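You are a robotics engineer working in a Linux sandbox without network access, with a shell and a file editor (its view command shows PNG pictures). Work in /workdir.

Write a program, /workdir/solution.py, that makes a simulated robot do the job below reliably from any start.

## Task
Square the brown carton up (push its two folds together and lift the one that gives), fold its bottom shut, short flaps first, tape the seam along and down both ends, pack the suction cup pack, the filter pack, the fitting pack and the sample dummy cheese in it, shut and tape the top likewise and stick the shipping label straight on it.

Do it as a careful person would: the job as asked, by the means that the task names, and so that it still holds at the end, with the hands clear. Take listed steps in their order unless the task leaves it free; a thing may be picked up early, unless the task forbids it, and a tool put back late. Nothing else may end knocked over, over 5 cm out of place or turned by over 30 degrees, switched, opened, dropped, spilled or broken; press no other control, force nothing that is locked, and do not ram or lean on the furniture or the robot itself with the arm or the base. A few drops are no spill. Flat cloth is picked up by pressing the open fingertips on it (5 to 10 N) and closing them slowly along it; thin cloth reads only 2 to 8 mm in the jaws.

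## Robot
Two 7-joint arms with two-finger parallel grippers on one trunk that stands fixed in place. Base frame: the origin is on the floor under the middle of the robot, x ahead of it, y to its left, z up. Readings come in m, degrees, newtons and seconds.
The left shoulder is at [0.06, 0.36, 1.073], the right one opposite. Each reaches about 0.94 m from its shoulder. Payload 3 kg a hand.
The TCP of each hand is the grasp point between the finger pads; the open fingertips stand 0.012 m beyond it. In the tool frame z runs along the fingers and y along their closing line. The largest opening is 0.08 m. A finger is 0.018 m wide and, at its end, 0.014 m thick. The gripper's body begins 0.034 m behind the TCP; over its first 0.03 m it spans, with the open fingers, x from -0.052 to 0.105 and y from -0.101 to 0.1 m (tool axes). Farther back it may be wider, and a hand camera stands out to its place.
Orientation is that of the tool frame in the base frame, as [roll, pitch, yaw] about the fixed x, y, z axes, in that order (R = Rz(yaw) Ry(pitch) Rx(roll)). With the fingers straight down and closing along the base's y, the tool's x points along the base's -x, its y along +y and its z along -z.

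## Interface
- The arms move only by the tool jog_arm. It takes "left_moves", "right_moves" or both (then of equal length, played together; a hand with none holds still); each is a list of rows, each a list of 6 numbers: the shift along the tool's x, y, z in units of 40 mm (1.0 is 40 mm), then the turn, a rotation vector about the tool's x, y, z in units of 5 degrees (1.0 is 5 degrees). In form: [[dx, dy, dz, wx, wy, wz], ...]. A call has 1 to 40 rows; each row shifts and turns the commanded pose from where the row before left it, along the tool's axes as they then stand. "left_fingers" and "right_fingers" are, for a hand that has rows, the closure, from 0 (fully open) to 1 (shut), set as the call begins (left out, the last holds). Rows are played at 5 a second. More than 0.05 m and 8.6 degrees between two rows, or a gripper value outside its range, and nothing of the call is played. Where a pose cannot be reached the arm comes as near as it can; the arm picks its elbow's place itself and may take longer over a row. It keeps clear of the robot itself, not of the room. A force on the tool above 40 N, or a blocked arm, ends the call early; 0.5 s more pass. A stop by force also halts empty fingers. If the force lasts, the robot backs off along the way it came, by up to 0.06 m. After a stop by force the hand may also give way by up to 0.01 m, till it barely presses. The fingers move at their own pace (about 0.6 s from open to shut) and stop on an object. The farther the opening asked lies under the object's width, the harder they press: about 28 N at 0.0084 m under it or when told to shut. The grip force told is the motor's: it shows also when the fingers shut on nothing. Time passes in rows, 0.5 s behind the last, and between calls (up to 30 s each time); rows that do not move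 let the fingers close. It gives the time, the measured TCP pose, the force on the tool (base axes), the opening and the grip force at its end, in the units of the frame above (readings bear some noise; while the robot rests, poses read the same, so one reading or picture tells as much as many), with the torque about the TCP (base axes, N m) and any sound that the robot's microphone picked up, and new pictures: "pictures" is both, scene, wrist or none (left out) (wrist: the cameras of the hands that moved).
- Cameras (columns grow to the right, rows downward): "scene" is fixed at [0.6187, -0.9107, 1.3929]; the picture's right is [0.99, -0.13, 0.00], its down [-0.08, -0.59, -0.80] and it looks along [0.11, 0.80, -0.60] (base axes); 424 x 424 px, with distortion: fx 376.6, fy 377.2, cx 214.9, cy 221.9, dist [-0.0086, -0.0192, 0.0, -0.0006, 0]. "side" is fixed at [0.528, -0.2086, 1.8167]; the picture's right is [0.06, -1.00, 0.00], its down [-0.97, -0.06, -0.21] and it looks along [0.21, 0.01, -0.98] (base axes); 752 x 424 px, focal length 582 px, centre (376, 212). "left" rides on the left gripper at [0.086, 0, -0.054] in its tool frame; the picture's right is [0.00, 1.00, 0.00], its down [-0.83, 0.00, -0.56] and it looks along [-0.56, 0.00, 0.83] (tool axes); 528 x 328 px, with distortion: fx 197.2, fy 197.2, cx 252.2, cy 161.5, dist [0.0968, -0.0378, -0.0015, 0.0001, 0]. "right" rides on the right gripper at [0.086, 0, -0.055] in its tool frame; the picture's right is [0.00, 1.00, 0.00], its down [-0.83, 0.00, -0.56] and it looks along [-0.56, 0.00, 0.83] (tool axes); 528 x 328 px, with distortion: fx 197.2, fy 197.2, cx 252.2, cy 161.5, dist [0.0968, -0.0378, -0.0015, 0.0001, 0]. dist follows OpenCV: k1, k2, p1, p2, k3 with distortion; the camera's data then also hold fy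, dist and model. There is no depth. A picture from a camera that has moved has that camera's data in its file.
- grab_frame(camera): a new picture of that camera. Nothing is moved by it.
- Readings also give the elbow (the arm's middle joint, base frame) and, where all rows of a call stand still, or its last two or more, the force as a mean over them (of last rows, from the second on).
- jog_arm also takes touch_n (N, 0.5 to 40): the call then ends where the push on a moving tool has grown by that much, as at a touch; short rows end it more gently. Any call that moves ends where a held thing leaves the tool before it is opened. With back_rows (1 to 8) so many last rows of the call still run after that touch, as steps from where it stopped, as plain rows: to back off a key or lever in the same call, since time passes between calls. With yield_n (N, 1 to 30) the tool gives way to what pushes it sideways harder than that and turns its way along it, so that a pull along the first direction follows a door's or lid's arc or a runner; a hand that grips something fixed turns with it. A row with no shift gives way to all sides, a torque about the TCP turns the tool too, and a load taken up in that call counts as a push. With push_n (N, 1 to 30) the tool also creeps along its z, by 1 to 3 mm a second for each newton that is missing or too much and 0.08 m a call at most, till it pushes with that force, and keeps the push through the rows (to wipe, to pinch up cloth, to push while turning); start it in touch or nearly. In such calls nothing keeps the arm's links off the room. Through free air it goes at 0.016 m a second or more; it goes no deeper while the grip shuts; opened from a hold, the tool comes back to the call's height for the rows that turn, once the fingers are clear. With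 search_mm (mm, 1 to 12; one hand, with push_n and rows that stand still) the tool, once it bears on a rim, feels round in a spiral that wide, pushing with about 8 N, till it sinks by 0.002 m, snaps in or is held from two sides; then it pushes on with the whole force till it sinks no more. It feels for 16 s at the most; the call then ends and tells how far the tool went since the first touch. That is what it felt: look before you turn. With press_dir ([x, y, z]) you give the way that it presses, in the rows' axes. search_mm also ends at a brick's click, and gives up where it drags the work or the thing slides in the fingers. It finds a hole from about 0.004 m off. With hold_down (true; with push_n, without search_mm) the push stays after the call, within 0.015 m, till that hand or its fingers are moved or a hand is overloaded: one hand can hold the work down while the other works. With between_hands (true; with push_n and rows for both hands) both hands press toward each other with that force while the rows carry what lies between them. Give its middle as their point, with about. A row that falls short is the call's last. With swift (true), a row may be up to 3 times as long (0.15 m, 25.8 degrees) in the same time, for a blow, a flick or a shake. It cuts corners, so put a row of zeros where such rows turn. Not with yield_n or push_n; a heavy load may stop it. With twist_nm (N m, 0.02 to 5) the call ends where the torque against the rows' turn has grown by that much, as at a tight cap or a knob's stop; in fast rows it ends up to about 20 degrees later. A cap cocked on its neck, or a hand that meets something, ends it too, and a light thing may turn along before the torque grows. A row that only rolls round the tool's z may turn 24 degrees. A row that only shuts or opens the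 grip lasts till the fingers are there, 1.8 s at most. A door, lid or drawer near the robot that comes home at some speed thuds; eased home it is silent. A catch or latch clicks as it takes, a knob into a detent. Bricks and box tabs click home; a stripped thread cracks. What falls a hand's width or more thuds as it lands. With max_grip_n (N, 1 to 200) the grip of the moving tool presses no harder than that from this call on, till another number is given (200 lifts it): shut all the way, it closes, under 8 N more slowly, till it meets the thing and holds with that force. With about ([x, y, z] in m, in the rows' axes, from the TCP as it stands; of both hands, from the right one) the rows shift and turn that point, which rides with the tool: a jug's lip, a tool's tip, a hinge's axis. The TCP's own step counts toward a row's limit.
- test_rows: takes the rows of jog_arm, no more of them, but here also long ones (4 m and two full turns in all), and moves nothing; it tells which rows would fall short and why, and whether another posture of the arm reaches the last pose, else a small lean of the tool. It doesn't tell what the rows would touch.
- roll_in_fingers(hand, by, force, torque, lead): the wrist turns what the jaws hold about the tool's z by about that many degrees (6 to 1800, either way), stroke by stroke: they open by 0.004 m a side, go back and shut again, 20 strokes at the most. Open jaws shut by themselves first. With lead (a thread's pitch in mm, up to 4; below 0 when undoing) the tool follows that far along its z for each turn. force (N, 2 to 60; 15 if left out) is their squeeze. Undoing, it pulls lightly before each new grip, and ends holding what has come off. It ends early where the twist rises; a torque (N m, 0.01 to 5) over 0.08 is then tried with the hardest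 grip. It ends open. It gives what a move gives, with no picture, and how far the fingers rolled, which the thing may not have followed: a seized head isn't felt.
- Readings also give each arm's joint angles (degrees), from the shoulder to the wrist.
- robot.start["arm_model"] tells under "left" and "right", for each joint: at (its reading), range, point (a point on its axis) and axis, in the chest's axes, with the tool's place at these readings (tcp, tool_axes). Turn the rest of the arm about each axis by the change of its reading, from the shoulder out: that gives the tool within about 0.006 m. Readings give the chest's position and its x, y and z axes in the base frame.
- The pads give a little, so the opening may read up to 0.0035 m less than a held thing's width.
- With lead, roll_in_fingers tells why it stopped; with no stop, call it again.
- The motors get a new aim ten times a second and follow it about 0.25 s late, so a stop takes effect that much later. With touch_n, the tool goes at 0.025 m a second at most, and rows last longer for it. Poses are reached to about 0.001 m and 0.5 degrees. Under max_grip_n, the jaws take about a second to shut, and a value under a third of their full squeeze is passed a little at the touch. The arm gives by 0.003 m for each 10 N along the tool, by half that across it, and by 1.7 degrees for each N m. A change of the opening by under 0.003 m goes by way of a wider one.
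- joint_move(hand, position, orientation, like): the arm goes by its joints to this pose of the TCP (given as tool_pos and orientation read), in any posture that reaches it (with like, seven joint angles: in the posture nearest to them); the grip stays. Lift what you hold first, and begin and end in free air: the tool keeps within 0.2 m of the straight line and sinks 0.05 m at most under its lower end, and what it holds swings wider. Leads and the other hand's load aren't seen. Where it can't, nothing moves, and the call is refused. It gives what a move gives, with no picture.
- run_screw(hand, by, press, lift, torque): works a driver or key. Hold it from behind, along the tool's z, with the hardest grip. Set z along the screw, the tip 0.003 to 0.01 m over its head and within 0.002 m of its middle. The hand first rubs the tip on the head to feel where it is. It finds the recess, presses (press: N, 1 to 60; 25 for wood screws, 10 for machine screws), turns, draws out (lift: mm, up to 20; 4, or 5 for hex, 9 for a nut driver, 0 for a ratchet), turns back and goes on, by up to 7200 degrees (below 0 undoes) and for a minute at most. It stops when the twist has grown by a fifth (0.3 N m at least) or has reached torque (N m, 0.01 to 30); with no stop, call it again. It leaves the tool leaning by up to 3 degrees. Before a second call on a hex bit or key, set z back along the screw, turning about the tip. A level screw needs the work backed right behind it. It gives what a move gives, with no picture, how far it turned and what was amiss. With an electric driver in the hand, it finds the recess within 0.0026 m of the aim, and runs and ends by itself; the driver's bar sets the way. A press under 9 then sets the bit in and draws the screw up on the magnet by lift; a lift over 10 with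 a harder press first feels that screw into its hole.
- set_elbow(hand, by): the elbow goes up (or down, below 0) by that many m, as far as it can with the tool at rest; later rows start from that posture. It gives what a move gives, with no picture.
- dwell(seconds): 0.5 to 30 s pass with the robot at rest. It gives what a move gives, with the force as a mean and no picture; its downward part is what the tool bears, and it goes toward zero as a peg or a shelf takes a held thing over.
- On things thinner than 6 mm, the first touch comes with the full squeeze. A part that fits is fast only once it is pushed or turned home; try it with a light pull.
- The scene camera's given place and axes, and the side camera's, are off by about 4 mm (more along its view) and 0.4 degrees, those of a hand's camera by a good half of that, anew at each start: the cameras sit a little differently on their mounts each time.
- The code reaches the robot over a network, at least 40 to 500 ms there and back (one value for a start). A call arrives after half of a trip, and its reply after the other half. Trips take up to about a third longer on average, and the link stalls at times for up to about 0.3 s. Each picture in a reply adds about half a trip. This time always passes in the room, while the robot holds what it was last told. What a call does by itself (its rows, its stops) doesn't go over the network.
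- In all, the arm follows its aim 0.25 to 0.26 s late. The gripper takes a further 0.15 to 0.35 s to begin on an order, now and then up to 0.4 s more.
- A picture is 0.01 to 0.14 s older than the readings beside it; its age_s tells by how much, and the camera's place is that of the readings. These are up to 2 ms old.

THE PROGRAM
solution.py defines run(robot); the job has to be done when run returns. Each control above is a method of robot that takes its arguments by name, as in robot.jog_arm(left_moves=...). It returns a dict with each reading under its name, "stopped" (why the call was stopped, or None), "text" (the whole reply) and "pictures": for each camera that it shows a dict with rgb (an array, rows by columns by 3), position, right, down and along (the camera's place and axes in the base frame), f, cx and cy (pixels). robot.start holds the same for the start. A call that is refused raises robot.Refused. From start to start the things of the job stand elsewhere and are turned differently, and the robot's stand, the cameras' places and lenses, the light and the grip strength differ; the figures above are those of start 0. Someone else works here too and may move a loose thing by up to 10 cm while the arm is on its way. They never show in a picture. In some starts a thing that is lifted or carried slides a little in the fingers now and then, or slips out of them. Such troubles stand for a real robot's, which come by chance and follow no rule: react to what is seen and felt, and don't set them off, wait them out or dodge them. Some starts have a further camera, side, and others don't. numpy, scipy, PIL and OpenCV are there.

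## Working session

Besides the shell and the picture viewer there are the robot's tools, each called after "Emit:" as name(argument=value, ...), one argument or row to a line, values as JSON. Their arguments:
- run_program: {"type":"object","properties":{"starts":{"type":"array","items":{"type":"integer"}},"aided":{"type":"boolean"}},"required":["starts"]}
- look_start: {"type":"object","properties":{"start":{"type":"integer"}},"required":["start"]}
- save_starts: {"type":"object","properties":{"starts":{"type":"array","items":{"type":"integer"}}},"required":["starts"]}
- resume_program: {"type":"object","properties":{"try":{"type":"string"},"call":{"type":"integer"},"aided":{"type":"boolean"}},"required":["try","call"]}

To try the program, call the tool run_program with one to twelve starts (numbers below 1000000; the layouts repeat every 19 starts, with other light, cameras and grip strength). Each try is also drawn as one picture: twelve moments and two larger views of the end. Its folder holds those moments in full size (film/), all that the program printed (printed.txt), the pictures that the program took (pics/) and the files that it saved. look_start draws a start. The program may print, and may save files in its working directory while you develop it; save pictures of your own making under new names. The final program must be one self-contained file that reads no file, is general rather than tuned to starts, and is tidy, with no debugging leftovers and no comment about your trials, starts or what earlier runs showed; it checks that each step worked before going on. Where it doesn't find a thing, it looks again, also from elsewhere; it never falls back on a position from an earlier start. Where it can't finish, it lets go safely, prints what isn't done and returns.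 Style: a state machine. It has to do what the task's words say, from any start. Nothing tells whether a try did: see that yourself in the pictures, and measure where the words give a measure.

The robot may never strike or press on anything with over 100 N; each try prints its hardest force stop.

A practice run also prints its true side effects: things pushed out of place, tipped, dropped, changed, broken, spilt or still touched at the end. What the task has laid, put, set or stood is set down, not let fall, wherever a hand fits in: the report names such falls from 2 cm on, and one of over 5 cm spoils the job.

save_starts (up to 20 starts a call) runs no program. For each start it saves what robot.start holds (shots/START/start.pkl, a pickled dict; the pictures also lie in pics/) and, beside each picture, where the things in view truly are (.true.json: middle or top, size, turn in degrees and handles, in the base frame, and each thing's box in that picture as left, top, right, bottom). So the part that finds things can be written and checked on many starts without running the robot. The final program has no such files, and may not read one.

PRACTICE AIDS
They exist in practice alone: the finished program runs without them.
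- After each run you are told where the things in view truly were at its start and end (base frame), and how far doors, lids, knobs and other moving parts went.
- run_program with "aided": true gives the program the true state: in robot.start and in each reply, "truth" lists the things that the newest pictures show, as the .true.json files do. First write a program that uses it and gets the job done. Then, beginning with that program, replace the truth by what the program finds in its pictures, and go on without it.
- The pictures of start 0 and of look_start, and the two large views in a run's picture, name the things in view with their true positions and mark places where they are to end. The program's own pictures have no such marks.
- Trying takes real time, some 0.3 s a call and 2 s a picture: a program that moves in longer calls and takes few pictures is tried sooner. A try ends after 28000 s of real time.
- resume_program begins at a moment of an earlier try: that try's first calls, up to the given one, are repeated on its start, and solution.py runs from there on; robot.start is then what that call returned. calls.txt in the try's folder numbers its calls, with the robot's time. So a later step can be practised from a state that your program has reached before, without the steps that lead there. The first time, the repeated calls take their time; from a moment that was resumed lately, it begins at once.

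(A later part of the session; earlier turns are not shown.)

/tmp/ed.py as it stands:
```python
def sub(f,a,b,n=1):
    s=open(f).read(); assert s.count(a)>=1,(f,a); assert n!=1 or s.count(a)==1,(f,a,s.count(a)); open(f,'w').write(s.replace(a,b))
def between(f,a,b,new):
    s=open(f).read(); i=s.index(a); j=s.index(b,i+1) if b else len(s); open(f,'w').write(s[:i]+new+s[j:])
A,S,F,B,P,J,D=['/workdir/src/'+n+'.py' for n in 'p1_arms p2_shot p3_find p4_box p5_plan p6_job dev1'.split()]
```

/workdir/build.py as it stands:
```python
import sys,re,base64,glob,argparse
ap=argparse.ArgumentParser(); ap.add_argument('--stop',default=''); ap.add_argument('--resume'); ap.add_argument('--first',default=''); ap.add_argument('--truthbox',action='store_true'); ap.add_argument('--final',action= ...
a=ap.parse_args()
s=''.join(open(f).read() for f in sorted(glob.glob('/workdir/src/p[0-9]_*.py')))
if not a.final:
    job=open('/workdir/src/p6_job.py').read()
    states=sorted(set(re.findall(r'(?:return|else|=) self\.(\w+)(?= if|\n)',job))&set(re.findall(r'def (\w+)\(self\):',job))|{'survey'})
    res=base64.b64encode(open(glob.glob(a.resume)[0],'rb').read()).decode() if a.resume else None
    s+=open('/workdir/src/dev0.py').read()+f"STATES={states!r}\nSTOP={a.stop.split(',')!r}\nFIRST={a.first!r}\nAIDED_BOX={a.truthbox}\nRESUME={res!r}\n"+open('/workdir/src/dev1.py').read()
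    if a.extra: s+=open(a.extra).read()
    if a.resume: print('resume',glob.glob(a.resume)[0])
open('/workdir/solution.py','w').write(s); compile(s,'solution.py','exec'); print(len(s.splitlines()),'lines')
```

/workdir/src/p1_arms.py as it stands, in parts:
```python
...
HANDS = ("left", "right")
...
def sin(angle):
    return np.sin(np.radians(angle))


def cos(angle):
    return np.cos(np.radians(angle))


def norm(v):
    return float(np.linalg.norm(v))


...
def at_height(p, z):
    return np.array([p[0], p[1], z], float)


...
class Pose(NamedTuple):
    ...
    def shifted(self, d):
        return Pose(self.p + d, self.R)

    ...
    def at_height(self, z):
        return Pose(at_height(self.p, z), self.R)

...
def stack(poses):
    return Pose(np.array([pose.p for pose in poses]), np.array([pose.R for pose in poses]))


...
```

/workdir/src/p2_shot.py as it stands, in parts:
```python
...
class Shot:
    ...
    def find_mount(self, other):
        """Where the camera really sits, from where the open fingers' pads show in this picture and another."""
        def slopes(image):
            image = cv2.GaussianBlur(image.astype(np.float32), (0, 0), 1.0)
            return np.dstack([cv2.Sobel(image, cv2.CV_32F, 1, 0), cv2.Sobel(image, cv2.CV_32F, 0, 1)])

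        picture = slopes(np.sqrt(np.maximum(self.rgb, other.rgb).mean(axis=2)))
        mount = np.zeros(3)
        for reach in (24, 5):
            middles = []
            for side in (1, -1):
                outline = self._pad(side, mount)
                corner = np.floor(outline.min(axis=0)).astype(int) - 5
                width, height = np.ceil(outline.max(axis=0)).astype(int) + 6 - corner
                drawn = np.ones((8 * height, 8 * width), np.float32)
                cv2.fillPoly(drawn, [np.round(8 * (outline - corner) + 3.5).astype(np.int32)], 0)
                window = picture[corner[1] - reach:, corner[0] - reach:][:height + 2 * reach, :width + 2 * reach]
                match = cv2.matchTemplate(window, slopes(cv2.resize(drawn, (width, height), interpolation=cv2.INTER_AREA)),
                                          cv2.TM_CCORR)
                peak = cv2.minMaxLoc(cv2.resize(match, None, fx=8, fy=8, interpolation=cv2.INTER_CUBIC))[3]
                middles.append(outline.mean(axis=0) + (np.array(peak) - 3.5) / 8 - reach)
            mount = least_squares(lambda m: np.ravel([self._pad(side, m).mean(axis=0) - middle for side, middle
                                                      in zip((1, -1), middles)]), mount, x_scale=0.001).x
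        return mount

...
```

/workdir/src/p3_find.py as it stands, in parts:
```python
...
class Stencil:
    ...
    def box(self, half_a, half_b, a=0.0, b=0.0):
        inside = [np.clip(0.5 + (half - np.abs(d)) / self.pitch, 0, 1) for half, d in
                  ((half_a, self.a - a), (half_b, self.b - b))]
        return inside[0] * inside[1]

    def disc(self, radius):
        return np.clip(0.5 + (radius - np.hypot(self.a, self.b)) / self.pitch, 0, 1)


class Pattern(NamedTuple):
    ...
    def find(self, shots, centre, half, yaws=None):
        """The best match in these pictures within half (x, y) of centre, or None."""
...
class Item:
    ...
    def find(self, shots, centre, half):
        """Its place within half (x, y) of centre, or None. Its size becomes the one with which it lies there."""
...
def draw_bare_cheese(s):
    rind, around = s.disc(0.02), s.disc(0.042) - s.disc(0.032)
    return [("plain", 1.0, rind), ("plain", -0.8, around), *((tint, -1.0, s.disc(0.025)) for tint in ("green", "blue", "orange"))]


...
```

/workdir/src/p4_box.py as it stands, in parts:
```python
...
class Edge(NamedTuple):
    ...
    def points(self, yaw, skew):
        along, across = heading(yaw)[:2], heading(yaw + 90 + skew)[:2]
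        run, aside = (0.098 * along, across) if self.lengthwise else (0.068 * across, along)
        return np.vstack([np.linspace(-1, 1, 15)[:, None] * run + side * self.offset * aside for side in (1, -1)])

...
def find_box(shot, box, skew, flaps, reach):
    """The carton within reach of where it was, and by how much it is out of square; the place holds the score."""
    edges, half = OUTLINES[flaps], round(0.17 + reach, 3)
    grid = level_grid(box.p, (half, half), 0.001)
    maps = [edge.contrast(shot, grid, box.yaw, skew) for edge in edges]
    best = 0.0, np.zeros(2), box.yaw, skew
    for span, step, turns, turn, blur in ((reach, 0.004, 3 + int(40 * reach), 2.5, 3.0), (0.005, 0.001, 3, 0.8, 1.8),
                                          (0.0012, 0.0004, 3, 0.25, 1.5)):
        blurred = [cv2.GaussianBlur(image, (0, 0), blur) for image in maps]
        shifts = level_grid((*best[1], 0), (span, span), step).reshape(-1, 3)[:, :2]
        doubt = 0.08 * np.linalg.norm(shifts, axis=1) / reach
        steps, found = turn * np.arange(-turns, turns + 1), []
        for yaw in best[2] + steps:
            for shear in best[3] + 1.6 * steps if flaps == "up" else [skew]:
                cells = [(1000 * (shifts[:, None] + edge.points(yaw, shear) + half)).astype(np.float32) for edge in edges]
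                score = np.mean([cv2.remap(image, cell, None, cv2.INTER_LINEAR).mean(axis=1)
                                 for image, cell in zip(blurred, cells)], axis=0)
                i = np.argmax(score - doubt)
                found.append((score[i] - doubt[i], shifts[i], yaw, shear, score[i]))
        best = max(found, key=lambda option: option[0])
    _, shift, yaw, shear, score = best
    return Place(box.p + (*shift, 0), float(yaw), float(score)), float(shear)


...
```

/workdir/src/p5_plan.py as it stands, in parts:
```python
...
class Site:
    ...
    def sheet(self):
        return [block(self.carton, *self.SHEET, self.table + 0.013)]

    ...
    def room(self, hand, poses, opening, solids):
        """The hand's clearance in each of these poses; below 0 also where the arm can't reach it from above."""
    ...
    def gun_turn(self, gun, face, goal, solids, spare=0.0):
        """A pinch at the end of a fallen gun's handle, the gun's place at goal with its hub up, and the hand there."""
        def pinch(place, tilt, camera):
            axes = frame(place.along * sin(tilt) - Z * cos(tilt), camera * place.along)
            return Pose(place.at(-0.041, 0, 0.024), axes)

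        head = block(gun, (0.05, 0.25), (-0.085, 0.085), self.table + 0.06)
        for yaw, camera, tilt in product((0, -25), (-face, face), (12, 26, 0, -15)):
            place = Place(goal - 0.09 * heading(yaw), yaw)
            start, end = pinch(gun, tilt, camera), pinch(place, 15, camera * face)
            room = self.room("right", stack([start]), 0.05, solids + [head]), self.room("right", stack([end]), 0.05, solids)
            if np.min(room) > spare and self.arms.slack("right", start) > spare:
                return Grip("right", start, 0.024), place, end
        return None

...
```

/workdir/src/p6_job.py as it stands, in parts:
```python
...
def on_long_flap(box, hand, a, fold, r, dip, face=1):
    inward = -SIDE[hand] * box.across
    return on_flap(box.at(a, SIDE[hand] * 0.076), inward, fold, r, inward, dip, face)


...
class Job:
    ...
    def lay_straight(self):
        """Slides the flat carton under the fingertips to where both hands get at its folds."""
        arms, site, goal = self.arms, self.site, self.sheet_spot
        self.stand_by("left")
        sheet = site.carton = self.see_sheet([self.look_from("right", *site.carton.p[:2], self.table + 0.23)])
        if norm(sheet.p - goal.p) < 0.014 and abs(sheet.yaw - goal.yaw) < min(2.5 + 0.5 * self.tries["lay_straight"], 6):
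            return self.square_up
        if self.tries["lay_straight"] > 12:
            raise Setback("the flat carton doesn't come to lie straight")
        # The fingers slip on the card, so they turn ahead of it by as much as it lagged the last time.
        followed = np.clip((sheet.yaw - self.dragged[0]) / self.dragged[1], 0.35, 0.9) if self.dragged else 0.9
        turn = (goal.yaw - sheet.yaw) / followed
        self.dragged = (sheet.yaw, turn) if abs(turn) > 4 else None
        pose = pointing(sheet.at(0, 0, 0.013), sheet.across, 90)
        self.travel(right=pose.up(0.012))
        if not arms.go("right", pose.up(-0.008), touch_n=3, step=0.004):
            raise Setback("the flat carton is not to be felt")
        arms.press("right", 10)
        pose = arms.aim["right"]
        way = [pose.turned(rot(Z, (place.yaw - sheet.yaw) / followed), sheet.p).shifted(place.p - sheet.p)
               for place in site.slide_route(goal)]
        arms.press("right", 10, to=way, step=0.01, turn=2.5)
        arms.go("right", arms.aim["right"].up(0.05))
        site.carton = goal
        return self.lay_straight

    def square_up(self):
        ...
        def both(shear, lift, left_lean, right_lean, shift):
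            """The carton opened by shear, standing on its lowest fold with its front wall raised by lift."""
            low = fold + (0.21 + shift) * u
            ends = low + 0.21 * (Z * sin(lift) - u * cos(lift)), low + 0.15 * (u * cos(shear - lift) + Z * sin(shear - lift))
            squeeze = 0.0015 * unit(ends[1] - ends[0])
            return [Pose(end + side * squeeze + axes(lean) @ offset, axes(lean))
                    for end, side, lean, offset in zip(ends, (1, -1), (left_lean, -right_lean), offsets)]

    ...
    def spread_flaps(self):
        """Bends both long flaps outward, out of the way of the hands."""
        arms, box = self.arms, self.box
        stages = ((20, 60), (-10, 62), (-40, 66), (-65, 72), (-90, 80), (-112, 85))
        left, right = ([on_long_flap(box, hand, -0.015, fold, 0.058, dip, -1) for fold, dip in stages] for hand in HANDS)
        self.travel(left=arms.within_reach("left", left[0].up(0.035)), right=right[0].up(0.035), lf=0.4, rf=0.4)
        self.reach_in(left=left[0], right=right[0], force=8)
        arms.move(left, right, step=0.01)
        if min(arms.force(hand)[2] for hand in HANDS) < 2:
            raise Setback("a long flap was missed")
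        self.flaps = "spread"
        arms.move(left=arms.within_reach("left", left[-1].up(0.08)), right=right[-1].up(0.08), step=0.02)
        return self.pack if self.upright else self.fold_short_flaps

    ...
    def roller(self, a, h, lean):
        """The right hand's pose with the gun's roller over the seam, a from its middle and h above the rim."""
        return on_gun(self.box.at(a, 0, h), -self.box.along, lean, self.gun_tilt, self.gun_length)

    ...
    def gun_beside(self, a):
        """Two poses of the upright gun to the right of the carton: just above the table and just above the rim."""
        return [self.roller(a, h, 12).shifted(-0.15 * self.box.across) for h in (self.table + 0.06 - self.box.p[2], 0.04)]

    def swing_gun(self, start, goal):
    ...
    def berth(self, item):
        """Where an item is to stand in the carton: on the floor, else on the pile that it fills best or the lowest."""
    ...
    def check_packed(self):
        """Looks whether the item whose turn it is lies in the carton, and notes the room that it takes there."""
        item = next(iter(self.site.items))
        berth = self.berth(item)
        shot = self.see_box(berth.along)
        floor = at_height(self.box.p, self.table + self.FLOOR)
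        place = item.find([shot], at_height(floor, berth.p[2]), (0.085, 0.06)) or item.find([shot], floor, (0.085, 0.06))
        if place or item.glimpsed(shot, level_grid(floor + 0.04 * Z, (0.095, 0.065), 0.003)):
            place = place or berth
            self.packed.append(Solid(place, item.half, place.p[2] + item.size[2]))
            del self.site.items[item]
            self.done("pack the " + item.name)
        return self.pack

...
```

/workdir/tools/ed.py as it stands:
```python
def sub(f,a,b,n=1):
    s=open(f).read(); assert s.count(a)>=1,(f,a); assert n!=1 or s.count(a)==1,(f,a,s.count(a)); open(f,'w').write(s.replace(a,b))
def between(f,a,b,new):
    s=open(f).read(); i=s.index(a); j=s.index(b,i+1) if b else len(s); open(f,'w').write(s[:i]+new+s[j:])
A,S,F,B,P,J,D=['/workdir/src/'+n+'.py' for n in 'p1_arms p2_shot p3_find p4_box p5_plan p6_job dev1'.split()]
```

```bash
cd /workdir && cp -r src src_bak_1245 && sed -n 76,100p src/p6_job.py && sed -n 92,97p src/p5_plan.py && cat > /tmp/x.py <<'EOF'
exec(open('/tmp/ed.py').read())
sub(S,'''                match = cv2.matchTemplate(window, slopes(cv2.resize(drawn, (width, height), interpolation=cv2.INTER_AREA)),
                                          cv2.TM_CCORR)
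''','''                pattern = slopes(cv2.resize(drawn, (width, height), interpolation=cv2.INTER_AREA))
                match = cv2.matchTemplate(window, pattern, cv2.TM_CCORR)
''')
sub(F,'''    return [("plain", 1.0, rind), ("plain", -0.8, around), *((tint, -1.0, s.disc(0.025)) for tint in ("green", "blue", "orange"))]
''','''    tints = [(tint, -1.0, s.disc(0.025)) for tint in ("green", "blue", "orange")]
    return [("plain", 1.0, rind), ("plain", -0.8, around), *tints]
''')
sub(B,'''                cells = [(1000 * (shifts[:, None] + edge.points(yaw, shear) + half)).astype(np.float32) for edge in edges]
''','''                cells = [np.float32(1000 * (shifts[:, None] + edge.points(yaw, shear) + half)) for edge in edges]
''')
sub(P,'''            room = self.room("right", stack([start]), 0.05, solids + [head]), self.room("right", stack([end]), 0.05, solids)
''','''            room = (self.room("right", stack([start]), 0.05, solids + [head]),
                    self.room("right", stack([end]), 0.05, solids))
''')
sub(J,'''        if norm(sheet.p - goal.p) < 0.014 and abs(sheet.yaw - goal.yaw) < min(2.5 + 0.5 * self.tries["lay_straight"], 6):
''','''        askew = min(2.5 + 0.5 * self.tries["lay_straight"], 6)
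        if norm(sheet.p - goal.p) < 0.014 and abs(sheet.yaw - goal.yaw) < askew:
''')
sub(J,'''            ends = low + 0.21 * (Z * sin(lift) - u * cos(lift)), low + 0.15 * (u * cos(shear - lift) + Z * sin(shear - lift))
''','''            ends = (low + 0.21 * (Z * sin(lift) - u * cos(lift)),
                    low + 0.15 * (u * cos(shear - lift) + Z * sin(shear - lift)))
''')
sub(J,'''        left, right = ([on_long_flap(box, hand, -0.015, fold, 0.058, dip, -1) for fold, dip in stages] for hand in HANDS)
''','''        left, right = ([on_long_flap(box, hand, -0.015, fold, 0.058, dip, -1) for fold, dip in stages]
                       for hand in HANDS)
''')
sub(J,'''        return [self.roller(a, h, 12).shifted(-0.15 * self.box.across) for h in (self.table + 0.06 - self.box.p[2], 0.04)]
''','''        heights = self.table + 0.06 - self.box.p[2], 0.04
        return [self.roller(a, height, 12).shifted(-0.15 * self.box.across) for height in heights]
''')
sub(J,'''        place = item.find([shot], at_height(floor, berth.p[2]), (0.085, 0.06)) or item.find([shot], floor, (0.085, 0.06))
''','''        inside = 0.085, 0.06
        place = item.find([shot], at_height(floor, berth.p[2]), inside) or item.find([shot], floor, inside)
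''')
EOF
python3 - < /tmp/x.py; grep -n 'pattern' src/p2_shot.py; grep -n 'askew\|inside\b' src/p6_job.py
```

```text
    WIDTH, FLOOR = 0.153, 0.008
    GUN_WEIGHT = 4.0
    ROLLER_PUSH = 6.0
    TAPE_LEG = {False: 0.048, True: 0.043}
    RIM = {False: 0.172, True: 0.098}
    DAB_CLOSURE = {"left": 0.95, "right": 0.6}
    # After a setback in a state: the state to go on with, how often, and the hands that let go for it, last first.
    RETRIES = {"survey": ("survey", 1, HANDS), "clear_room": ("clear_room", 6, HANDS),
               "lay_straight": ("lay_straight", 3, HANDS), "square_up": ("lay_straight", 3, HANDS),
               "true_up": ("true_up", 3, HANDS), "spread_flaps": ("see_again", 3, HANDS),
               "fold_short_flaps": ("see_again", 3, HANDS), "fold_left_flap": ("see_again", 3, HANDS[::-1]),
               "fold_right_flap": ("fold_right_flap", 3, ["right"]), "hold_flaps": ("see_again", 3, HANDS),
               "see_seam": ("see_again", 3, HANDS),
               "take_gun": ("take_gun", 5, ["right"]), "aim_gun": ("return_gun", 3, []),
               "tape_far_half": ("shift_hold", 2, []), "shift_hold": ("tape_near_half", 2, []),
               "tape_near_half": ("cut_tape", 2, []), "cut_tape": ("cut_tape", 4, []),
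               "return_gun": ("return_gun", 4, []), "check_tape": ("see_again", 2, HANDS),
               "turn_over": ("see_again", 2, HANDS), "pack": ("check_packed", 8, HANDS),
               "check_packed": ("check_packed", 2, HANDS), "take_label": ("take_label", 3, HANDS),
               "lay_label": ("take_label", 2, HANDS), "pin_label": ("press_label", 1, HANDS),
               "press_label": ("press_label", 1, HANDS), "taping": ("return_gun", 3, ["left"]),
               "fetch_gun": ("fetch_gun", 3, HANDS)}
    TAPING = ("tape_far_half", "shift_hold", "tape_near_half", "cut_tape")

    def __init__(self, robot):
        """The label feeder and, unless it has fallen somewhere, the tape gun."""
        parts = [(self.label, (-0.036, 0.088), (-0.062, 0.062), 0.077), (self.label, (-0.058, 0), (-0.039, 0.039), 0.077),
                 (self.gun, (-0.062, 0.08), (-0.013, 0.013), 0.045), (self.gun, (0.078, 0.178), (-0.028, 0.082), 0.06),
                 (self.gun, (0.17, 0.25), (-0.048, 0.02), 0.06)]
        return [block(place, a, b, self.table + height) for place, a, b, height in parts if place]

87:                pattern = slopes(cv2.resize(drawn, (width, height), interpolation=cv2.INTER_AREA))
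88:                match = cv2.matchTemplate(window, pattern, cv2.TM_CCORR)
417:        askew = min(2.5 + 0.5 * self.tries["lay_straight"], 6)
418:        if norm(sheet.p - goal.p) < 0.014 and abs(sheet.yaw - goal.yaw) < askew:
1016:        inside = 0.085, 0.06
1017:        place = item.find([shot], at_height(floor, berth.p[2]), inside) or item.find([shot], floor, inside)
```

```bash
cd /workdir && cat > /tmp/x.py <<'EOF'
exec(open('/tmp/ed.py').read())
between(J,'    RETRIES = {','    TAPING = (','''    RETRIES = {
        "survey": ("survey", 1, HANDS),
        "clear_room": ("clear_room", 6, HANDS),
        "lay_straight": ("lay_straight", 3, HANDS),
        "square_up": ("lay_straight", 3, HANDS),
        "true_up": ("true_up", 3, HANDS),
        "spread_flaps": ("see_again", 3, HANDS),
        "fold_short_flaps": ("see_again", 3, HANDS),
        "fold_left_flap": ("see_again", 3, HANDS[::-1]),
        "fold_right_flap": ("fold_right_flap", 3, ["right"]),
        "hold_flaps": ("see_again", 3, HANDS),
        "see_seam": ("see_again", 3, HANDS),
        "take_gun": ("take_gun", 5, ["right"]),
        "aim_gun": ("return_gun", 3, []),
        "tape_far_half": ("shift_hold", 2, []),
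        "shift_hold": ("tape_near_half", 2, []),
        "tape_near_half": ("cut_tape", 2, []),
        "cut_tape": ("cut_tape", 4, []),
        "taping": ("return_gun", 3, ["left"]),
        "return_gun": ("return_gun", 4, []),
        "fetch_gun": ("fetch_gun", 3, HANDS),
        "check_tape": ("see_again", 2, HANDS),
        "turn_over": ("see_again", 2, HANDS),
        "pack": ("check_packed", 8, HANDS),
        "check_packed": ("check_packed", 2, HANDS),
        "take_label": ("take_label", 3, HANDS),
        "lay_label": ("take_label", 2, HANDS),
        "pin_label": ("press_label", 1, HANDS),
        "press_label": ("press_label", 1, HANDS),
    }
''')
sub(P,'''        parts = [(self.label, (-0.036, 0.088), (-0.062, 0.062), 0.077), (self.label, (-0.058, 0), (-0.039, 0.039), 0.077),
                 (self.gun, (-0.062, 0.08), (-0.013, 0.013), 0.045), (self.gun, (0.078, 0.178), (-0.028, 0.082), 0.06),
''','''        parts = [(self.label, (-0.036, 0.088), (-0.062, 0.062), 0.077),
                 (self.label, (-0.058, 0), (-0.039, 0.039), 0.077),
                 (self.gun, (-0.062, 0.08), (-0.013, 0.013), 0.045),
                 (self.gun, (0.078, 0.178), (-0.028, 0.082), 0.06),
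''')
EOF
python3 - < /tmp/x.py; awk 'length>120 {print FILENAME": "FNR": "length}' src/p*.py; python3 build.py --final; python3 - < /tmp/lint.py; grep -n '#' solution.py | head -40; grep -n 'print(' solution.py; grep -n 'open(\|import' solution.py
```

```text
2284 lines
noattr Item find_tumbled
unused glimpsed points
unused glimpsed shot
noattr Cheese upright
noattr Cheese pattern
noattr Pack upright
noattr Pack upright
31:# ---------------------------------------------------------------- geometry
108:# ---------------------------------------------------------------- arms
274:# ---------------------------------------------------------------- pictures
286:    # log(red / green), log(blue / green) and how far they may stray
290:    # The camera's drawn place and axes in the tool frame, and the outline (right, down; mm) that it would see
291:    # of an open finger's black pad at PAD_DEPTH.
404:# ---------------------------------------------------------------- finding things that lie on the table
649:    # The ways in which it can rest: the tilt of its hub's axis, and the range of its turn about that axis.
717:# ---------------------------------------------------------------- finding the standing carton
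740:# What shows of the carton from above, by the state of the flaps that are uppermost.
778:# ---------------------------------------------------------------- planning room for the work
1152:# ---------------------------------------------------------------- poses at the carton and with the tape gun
1153:# A standing carton is a Place at the height of its long flaps' hinges, heading along its seam.
1219:# ---------------------------------------------------------------- the job
1231:    # After a setback in a state: the state to go on with, how often, and the hands that let go for it, last first.
1291:    # ------------------------------------------------------------ after a setback
1341:    # ------------------------------------------------------------ moving about and looking
1461:    # ------------------------------------------------------------ making room
1574:    # ------------------------------------------------------------ squaring the carton up
1586:        # The fingers slip on the card, so they turn ahead of it by as much as it lagged the last time.
1709:    # ------------------------------------------------------------ shutting the flaps
1735:        # The right elbow needs time to make way for the left wrist, so the hand comes in slowly from the side.
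1808:    # ------------------------------------------------------------ taping
1896:        # Under load the gun turns in the jaws, so the hand presses in the way that leaves the roller where it is.
2124:    # ------------------------------------------------------------ packing
2189:    # ------------------------------------------------------------ the label
2205:        # The jaws tilt the stiff label, so they rise before they shut, lest they lever it against the feeder.
800:def footprint(place, a, b, pitch=0.01):
920:            points = np.vstack([footprint(box, (-0.11, 0.11), (-0.15, 0.15)),
921:                                footprint(box, (-0.12, 0.08), (0.15, 0.2)),
922:                                footprint(box, (-0.11, 0.11), (-0.2, -0.15)),
923:                                footprint(box, (0.11, 0.17), (-0.06, 0.08))]) + 0.03 * Z
932:            points = np.vstack([footprint(sheet, *self.SHEET),
933:                                footprint(sheet, (-0.23, -0.18), (-0.1, 0.1)) + 0.045 * Z,
934:                                footprint(sheet, (-0.31, -0.23), (-0.025, 0.025)) + 0.045 * Z,
935:                                footprint(sheet, (0.18, 0.225), (-0.05, 0.05)),
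936:                                footprint(sheet, (0.18, 0.275), (-0.1, 0.1)) + 0.035 * Z])
954:            swept = sum(self.crowding(footprint(place, *self.SHEET, 0.015), 0.012) for place in places)
1028:            rims = spots[:, None] + footprint(Place(0 * X, place.yaw + turn), *item.spans, 0.025)
1064:        under = np.vstack([footprint(place, *item.spans) for place in places]) + LIFT * Z
1071:        rim = footprint(place, *item.spans, 0.012)
1284:                print(f"{state.__name__}: {setback}")
1286:        print("Not done: " + "; ".join(self.undone) if self.undone else "The job is done.")
1308:                    print(f"while letting go: {setback}")
1495:                  if min(solid.gap(footprint(place, *item.spans)).min() for solid in zone) < -0.004]
2131:            rim = footprint(place, *item.spans) + item.aside * place.along
6:import re
7:from collections import Counter
8:from copy import copy
9:from functools import partial
10:from itertools import product
11:from typing import NamedTuple
13:import cv2
14:import numpy as np
15:from scipy.optimize import least_squares
16:from scipy.spatial.transform import Rotation
```

```bash
cd /workdir && sed -n 112,260p src/p6_job.py
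```

```text
    }
    TAPING = ("tape_far_half", "shift_hold", "tape_near_half", "cut_tape")

    def __init__(self, robot):
        self.robot, self.arms = robot, Arms(robot)
        self.table, self.mount, self.wood = self.TABLE_GUESS, {}, {}
        self.cruise = 1.08
        self.site = self.spot = self.sheet_spot = self.lying = None
        self.box, self.skew, self.flaps, self.upright = None, 0.0, "up", False
        self.gun_home, self.gun_tilt, self.gun_length, self.roller_height = None, 0.0, 0.0, 0.0
        self.load, self.labeller, self.dragged, self.packed = None, None, None, []
        self.tries, self.setbacks = Counter(), Counter()
        self.undone = dict.fromkeys(["square the carton up", "shut and tape its bottom",
                                     *("pack the " + item.name for item in ITEMS),
                                     "shut and tape its top", "stick the label on"])

    def run(self):
        state = self.survey
        while state:
            self.tries[state.__name__] += 1
            try:
                state = state()
            except Exception as setback:
                print(f"{state.__name__}: {setback}")
                state = self.recover(state.__name__)
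        print("Not done: " + "; ".join(self.undone) if self.undone else "The job is done.")

    def done(self, step):
        self.undone.pop(step, None)

    # ------------------------------------------------------------ after a setback

    def recover(self, name):
        """Frees the hands and gives the state to go on with, or None to give up."""
        if name in self.TAPING and not (self.holds("right") and self.setbacks[name] < self.RETRIES[name][1]):
            name = "taping"
        self.setbacks[name] += 1
        following, limit, hands = self.RETRIES.get(name, (None, 0, HANDS))
        go_on = self.setbacks[name] <= limit
        if not go_on and name in ("take_gun", "return_gun", "fetch_gun") and self.flaps == "taped":
            following, hands, go_on = "check_tape", HANDS, True
        for hand in reversed(hands if go_on else HANDS):
            for step in (self.put_back, self.open_and_rise, self.stand_by):
                try:
                    self.arms.true_up(hand)
                    step(hand)
                except (Setback, self.robot.Refused) as setback:
                    print(f"while letting go: {setback}")
        if "left" in hands and self.flaps == "shut":
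            self.flaps = "ajar"
        return getattr(self, following) if go_on else None

    def holds(self, hand):
        return bool(self.load) and self.load.hand == hand and self.arms.width(hand) > 0.6 * self.load.width

    def put_back(self, hand):
        """Sets down what the hand still holds: where it came from or, if it is the carton, straight below."""
        arms, pose = self.arms, self.arms.aim[hand]
        if self.holds(hand) and self.load.pose is None:
            arms.go(hand, pose.up(-0.05), touch_n=2.5, step=0.004)
        elif self.holds(hand):
            if norm((pose.p - self.load.pose.p)[:2]) > 0.02:
                arms.go(hand, arms.within_reach(hand, pose.up(0.1)))
                self.travel(**{hand: self.load.pose.up(0.04)})
            self.set_down(self.load)
        if self.load and self.load.hand == hand:
            self.load = None

    def open_and_rise(self, hand):
        arms, pose = self.arms, self.arms.aim[hand]
        arms.grip(hand, max(1 - (arms.width(hand) + 0.02) / OPENING, 0), max_grip_n=200)
        if pose.p[2] < self.cruise:
            arms.go(hand, arms.within_reach(hand, pose.shifted(0.015 * Z - 0.04 * pose.R[:, 2])), step=0.015)

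    def see_again(self):
        """Looks for the carton anew and takes the work on its flaps up where it broke off."""
        self.see_box()
        states = {"half shut": self.fold_left_flap, "ajar": self.fold_right_flap, "taped": self.turn_over}
        return states.get(self.flaps, self.spread_flaps)

    # ------------------------------------------------------------ moving about and looking

    def travel(self, lf=None, rf=None, **goals):
        """Takes hands up, across above everything on the table and down to these poses."""
        arms, ways = self.arms, {}
        for hand, goal in goals.items():
            over = [pose.at_height(max(pose.p[2], self.cruise)) for pose in (arms.aim[hand], goal)]
            ways[hand] = [arms.within_reach(hand, pose) for pose in over] + [goal]
        arms.move(**ways, lf=lf, rf=rf, step=0.046, turn=8.1)
        arms.true_up(*goals)

    def stand_by(self, *hands, beside=-0.2):
        """Takes idle hands aside, well clear of work at y = beside, and out of a wound posture."""
        arms, goals = self.arms, {}
        for hand in hands:
            here, rest = arms.aim[hand].p, resting(hand, beside)
            if here[2] < rest.p[2] - 0.01 or SIDE[hand] * (rest.p[1] - here[1]) > 0.02:
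                goals[hand] = rest
        stuck = False
        try:
            if goals:
                self.travel(**goals)
        except Setback:
            stuck = True
            if any(arms.pose(hand).p[2] < self.cruise - 0.02 for hand in goals):
                raise
        for hand in hands:
            if arms.wound(hand) or stuck and hand in goals:
                arms.swing_to(hand, resting(hand, beside))

    def reach_in(self, force=6, **goals):
        """The last bit of an approach, which nothing may stop."""
        stopped = self.arms.move(**goals, touch_n=force, step=0.005)
        if stopped and max(norm(self.arms.pose(hand).p - goal.p) for hand, goal in goals.items()) > 0.004:
            raise Setback("a hand met something on its way in")

    def look(self, hand):
        """A picture from a hand's camera. The first one, with the fingers open, also calibrates it."""
        picture, tool = self.robot.grab_frame(camera=hand)["pictures"][hand], self.arms.pose(hand)
        if hand not in self.mount:
            self.mount[hand] = Shot(picture, tool).find_mount(Shot(self.robot.start["pictures"][hand], tool))
            self.wood[hand] = Shot(picture, tool).wood(self.table)
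        return Shot(picture, tool, self.mount[hand]).balance(self.wood[hand])

    def look_from(self, hand, x, y, z=1.07, way=X):
        pose = self.arms.within_reach(hand, pointing(np.array([x, y, z]), way, 105))
        self.travel(**{hand: pose, hand[0] + "f": 0})
        return self.look(hand)

    def search(self, name, find, views, shots=()):
        """What find sees in these pictures, or else from one of these views (hand, x, y)."""
        found = find(shots) if shots else None
        for hand, x, y in views:
            if found is None:
                self.stand_by(OTHER[hand], beside=y)
                found = find([self.look_from(hand, x, y)])
        if found is None:
            raise Setback(f"the {name} is not to be seen")
        return found

    def on_table(self, x, y):
        return np.array([x, y, self.table])

    def see_item(self, item, shots=()):
        return self.search(item.name, lambda s: item.find(s, self.on_table(0.72, 0.05), (0.22, 0.33)),
                           [("left", 0.66, 0.16), ("left", 0.74, 0.05), ("right", 0.7, -0.1), ("left", 0.6, 0.28),
                            ("right", 0.66, -0.35)], shots)

    def see_sheet(self, shots=()):
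```

Emit:
run_program(
  starts=[139,140,141,142,143,144,145,146,147,148,149,150],
)

```text
start 139: the program ran to its end; ended at 539 s after 196 calls; force stops 0; side effects: none; picture: runs/066_start139/film.png
truly, at the start (base frame, m): brown carton middle [0.665, -0.257, 0.742], turned -95.0 degrees; suction cup pack middle [0.634, -0.067, 0.758], turned 103.0 degrees; brown carton inside top [0.623, -0.253, 0.818], turned -95.0 degrees; filter pack middle [0.664, 0.062, 0.76], turned -31.0 degrees; fitting pack middle [0.847, 0.071, 0.754], turned 32.0 degrees; sample dummy cheese middle [0.689, 0.159, 0.758], turned 175.0 degrees; shipping label middle [0.824, -0.052, 0.815], turned -95.0 degrees; brown carton back wall middle [0.653, -0.406, 0.751], turned to 178.0 degrees (shut 90.0, open 0.0); brown carton back bottom flap middle [0.567, -0.399, 0.751], turned to 0.0 degrees (shut 90.0, open 0.0); brown carton front bottom flap middle [0.579, -0.25, 0.742], turned to 0.0 degrees (shut 90.0, open 0.0); brown carton left bottom flap middle [0.586, -0.22, 0.748], turned to 0.0 degrees (shut 90.0, open 0.0); brown carton left wall middle [0.668, -0.227, 0.748], turned to 2.0 degrees (shut 90.0, open 0.0); brown carton back top flap middle [0.739, -0.414, 0.751], turned to 0.0 degrees (shut 90.0, open 0.0); brown carton left top flap middle [0.75, -0.234, 0.748], turned to 0.0 degrees (shut 90.0, open 0.0); brown carton front top flap middle [0.751, -0.264, 0.742], turned to 0.0 degrees (shut 90.0, open 0.0); label feeder middle [0.85, -0.054, 0.777], turned -95.0 degrees
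truly, at the end (base frame, m): brown carton middle [0.676, -0.322, 0.864], turned 3.0 degrees; suction cup pack middle [0.588, 0.001, 0.758], turned 111.0 degrees; brown carton inside top [0.672, -0.245, 0.906], turned 3.0 degrees; filter pack middle [0.664, 0.062, 0.76], turned -31.0 degrees; fitting pack middle [0.822, 0.115, 0.754], turned 32.0 degrees; sample dummy cheese middle [0.689, 0.159, 0.758], turned 175.0 degrees; shipping label middle [0.824, -0.052, 0.815], turned -95.0 degrees; brown carton front bottom flap middle [0.674, -0.284, 0.912], turned to 90.2 degrees (shut 90.0, open 0.0); blue tape gun middle [0.803, -0.739, 0.769], turned 2.0 degrees; brown carton left bottom flap middle [0.606, -0.25, 0.908], turned to 89.9 degrees (shut 90.0, open 0.0); brown carton right bottom flap middle [0.743, -0.24, 0.908], turned to 89.9 degrees (shut 90.0, open 0.0); brown carton back wall middle [0.673, -0.168, 0.864], turned to 92.2 degrees (shut 90.0, open 0.0); brown carton front top flap middle [0.676, -0.321, 0.778], turned to 0.8 degrees (shut 90.0, open 0.0); brown carton back bottom flap middle [0.675, -0.206, 0.912], turned to 90.1 degrees (shut 90.0, open 0.0); brown carton left wall middle [0.568, -0.251, 0.864], turned to 87.8 degrees (shut 90.0, open 0.0); label feeder middle [0.85, -0.054, 0.777], turned -95.0 degrees
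truly, parts that move: brown carton back wall turns from 90 (shut) to 0 (open) degrees: 178 at the start, 45.3 to 178 on the way, 92.2 at the end; brown carton back bottom flap turns from 90 (shut) to 0 (open) degrees: 0 at the start, -110.2 to 90.3 on the way, 90.1 at the end; brown carton front bottom flap turns from 90 (shut) to 0 (open) degrees: 0 at the start, -107.3 to 90.3 on the way, 90.2 at the end; brown carton left bottom flap turns from 90 (shut) to 0 (open) degrees: 0 at the start, -5.3 to 107.8 on the way, 89.9 at the end; brown carton left wall turns from 90 (shut) to 0 (open) degrees: 2 at the start, 2 to 134.7 on the way, 87.8 at the end; brown carton back top flap turns from 90 (shut) to 0 (open) degrees: 0 at the start, -0.1 to 2.2 on the way, 1.2 at the end; brown carton left top flap turns from 90 (shut) to 0 (open) degrees: 0 at the start, 0 to 0 on the way, 0 at the end; brown carton front top flap turns from 90 (shut) to 0 (open) degrees: 0 at the start, -0.9 to 1.9 on the way, 0.8 at the end
cut_tape: a pose was out of reach
cut_tape: a pose was out of reach
cut_tape: a pose was out of reach
cut_tape: a pose was out of reach
cut_tape: a pose was out of reach
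fold_right_flap: the right flap doesn't fold down
fold_right_flap: the right flap doesn't fold down
fold_right_flap: the right flap doesn't fold down
fold_right_flap: the right flap doesn't fold down
Not done: shut and tape its bottom; pack the suction cup pack; pack the filter pack; pack the fitting pack; pack the sample dummy cheese; shut and tape its top; stick the label on

start 140: the program ran to its end; ended at 943 s after 371 calls; force stops 0; side effects: none; picture: runs/066_start140/film.png
truly, at the start (base frame, m): brown carton middle [0.704, -0.206, 0.742], turned -58.0 degrees; suction cup pack middle [0.599, 0.213, 0.758], turned 96.0 degrees; brown carton inside top [0.668, -0.229, 0.818], turned -58.0 degrees; filter pack middle [0.658, -0.037, 0.76], turned 18.0 degrees; fitting pack middle [0.664, 0.086, 0.754], turned -16.0 degrees; sample dummy cheese middle [0.765, 0.033, 0.758], turned 11.0 degrees; shipping label middle [0.894, 0.16, 0.815], turned -115.0 degrees; brown carton left bottom flap middle [0.618, -0.225, 0.748], turned to 0.0 degrees (shut 90.0, open 0.0); brown carton front bottom flap middle [0.631, -0.252, 0.742], turned to 0.0 degrees (shut 90.0, open 0.0); brown carton back bottom flap middle [0.711, -0.379, 0.751], turned to 0.0 degrees (shut 90.0, open 0.0); brown carton left wall middle [0.688, -0.181, 0.748], turned to 2.0 degrees (shut 90.0, open 0.0); brown carton right bottom flap middle [0.73, -0.403, 0.744], turned to -0.0 degrees (shut 90.0, open 0.0); brown carton back wall middle [0.784, -0.333, 0.751], turned to 178.0 degrees (shut 90.0, open 0.0); brown carton right wall middle [0.8, -0.359, 0.744], turned to 2.0 degrees (shut 90.0, open 0.0); brown carton left top flap middle [0.757, -0.137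, 0.748], turned to 0.0 degrees (shut 90.0, open 0.0); brown carton front top flap middle [0.777, -0.16, 0.742], turned to 0.0 degrees (shut 90.0, open 0.0)
truly, at the end (base frame, m): brown carton middle [0.701, -0.285, 0.79], turned -178.0 degrees; suction cup pack middle [0.744, -0.206, 0.765], turned 1.0 degrees; brown carton inside top [0.699, -0.208, 0.748], turned -178.0 degrees; filter pack middle [0.659, -0.208, 0.767], turned -179.0 degrees; fitting pack middle [0.656, -0.21, 0.801], turned 2.0 degrees; sample dummy cheese middle [0.732, -0.206, 0.801], turned 66.0 degrees; shipping label middle [0.694, -0.236, 0.84], turned -88.0 degrees; blue tape gun middle [0.757, -0.589, 0.769], turned 0.0 degrees; label feeder middle [0.917, 0.149, 0.777], turned -115.0 degrees; brown carton back top flap middle [0.693, -0.17, 0.838], turned to 90.0 degrees (shut 90.0, open 0.0); brown carton back wall middle [0.692, -0.131, 0.79], turned to 92.1 degrees (shut 90.0, open 0.0); brown carton front top flap middle [0.7, -0.247, 0.838], turned to 90.1 degrees (shut 90.0, open 0.0)
truly, parts that move: brown carton left bottom flap turns from 90 (shut) to 0 (open) degrees: 0 at the start, -5.8 to 107.9 on the way, 89.7 at the end; brown carton front bottom flap turns from 90 (shut) to 0 (open) degrees: 0 at the start, -108.9 to 90.3 on the way, 90 at the end; brown carton back bottom flap turns from 90 (shut) to 0 (open) degrees: 0 at the start, -109.2 to 90.3 on the way, 90 at the end; brown carton left wall turns from 90 (shut) to 0 (open) degrees: 2 at the start, 2 to 135 on the way, 87.9 at the end; brown carton right bottom flap turns from 90 (shut) to 0 (open) degrees: -0 at the start, -1.1 to 110.8 on the way, 89.7 at the end; brown carton back wall turns from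 90 (shut) to 0 (open) degrees: 178 at the start, 45 to 178 on the way, 92.1 at the end; brown carton right wall turns from 90 (shut) to 0 (open) degrees: 2 at the start, 2 to 135 on the way, 87.9 at the end; brown carton left top flap turns from 90 (shut) to 0 (open) degrees: 0 at the start, 0 to 96.8 on the way, 89.8 at the end
The job is done.

start 141: the program ran to its end; ended at 948 s after 393 calls; force stops 0; side effects: none; picture: runs/066_start141/film.png
truly, at the start (base frame, m): brown carton middle [0.665, -0.261, 0.742], turned -52.0 degrees; suction cup pack middle [0.64, 0.188, 0.758], turned -123.0 degrees; brown carton inside top [0.631, -0.287, 0.818], turned -52.0 degrees; filter pack middle [0.684, 0.031, 0.76], turned 83.0 degrees; fitting pack middle [0.778, 0.197, 0.754], turned 148.0 degrees; sample dummy cheese middle [0.794, -0.097, 0.758], turned 168.0 degrees; shipping label middle [0.852, 0.049, 0.815], turned -98.0 degrees; brown carton left bottom flap middle [0.581, -0.288, 0.748], turned to 0.0 degrees (shut 90.0, open 0.0); brown carton front bottom flap middle [0.596, -0.314, 0.742], turned to 0.0 degrees (shut 90.0, open 0.0); brown carton left wall middle [0.646, -0.237, 0.748], turned to 2.0 degrees (shut 90.0, open 0.0); label feeder middle [0.878, 0.046, 0.777], turned -98.0 degrees; brown carton left top flap middle [0.712, -0.187, 0.748], turned to 0.0 degrees (shut 90.0, open 0.0); brown carton back bottom flap middle [0.688, -0.433, 0.751], turned to 0.0 degrees (shut 90.0, open 0.0); brown carton front top flap middle [0.733, -0.209, 0.742], turned to 0.0 degrees (shut 90.0, open 0.0)
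truly, at the end (base frame, m): brown carton middle [0.698, -0.285, 0.79], turned -180.0 degrees; suction cup pack middle [0.745, -0.205, 0.765], turned -179.0 degrees; brown carton inside top [0.698, -0.209, 0.748], turned -180.0 degrees; filter pack middle [0.657, -0.206, 0.767], turned 1.0 degrees; fitting pack middle [0.654, -0.209, 0.801], turned -180.0 degrees; sample dummy cheese middle [0.733, -0.208, 0.801], turned 102.0 degrees; shipping label middle [0.69, -0.24, 0.84], turned -90.0 degrees; blue tape gun middle [0.766, -0.622, 0.769], turned 12.0 degrees; label feeder middle [0.878, 0.046, 0.777], turned -98.0 degrees; brown carton back top flap middle [0.693, -0.17, 0.838], turned to 90.1 degrees (shut 90.0, open 0.0); brown carton back wall middle [0.693, -0.132, 0.79], turned to 91.6 degrees (shut 90.0, open 0.0); brown carton front top flap middle [0.698, -0.247, 0.838], turned to 90.1 degrees (shut 90.0, open 0.0)
truly, parts that move: brown carton left bottom flap turns from 90 (shut) to 0 (open) degrees: 0 at the start, -5.6 to 108.4 on the way, 89.7 at the end; brown carton front bottom flap turns from 90 (shut) to 0 (open) degrees: 0 at the start, -108 to 90.3 on the way, 90 at the end; brown carton left wall turns from 90 (shut) to 0 (open) degrees: 2 at the start, 2 to 135 on the way, 88.4 at the end; brown carton left top flap turns from 90 (shut) to 0 (open) degrees: 0 at the start, 0 to 97.7 on the way, 89.8 at the end; brown carton back bottom flap turns from 90 (shut) to 0 (open) degrees: 0 at the start, -108.7 to 90.3 on the way, 90 at the end; brown carton front top flap turns from 90 (shut) to 0 (open) degrees: 0 at the start, -109 to 90.3 on the way, 90.1 at the end; brown carton back wall turns from 90 (shut) to 0 (open) degrees: 178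 at the start, 45 to 178 on the way, 91.6 at the end; brown carton back top flap turns from 90 (shut) to 0 (open) degrees: 0 at the start, -108.8 to 90.3 on the way, 90.1 at the end
The job is done.

start 142: the program ran to its end; ended at 997 s after 393 calls; force stops 0; side effects: none; picture: runs/066_start142/film.png
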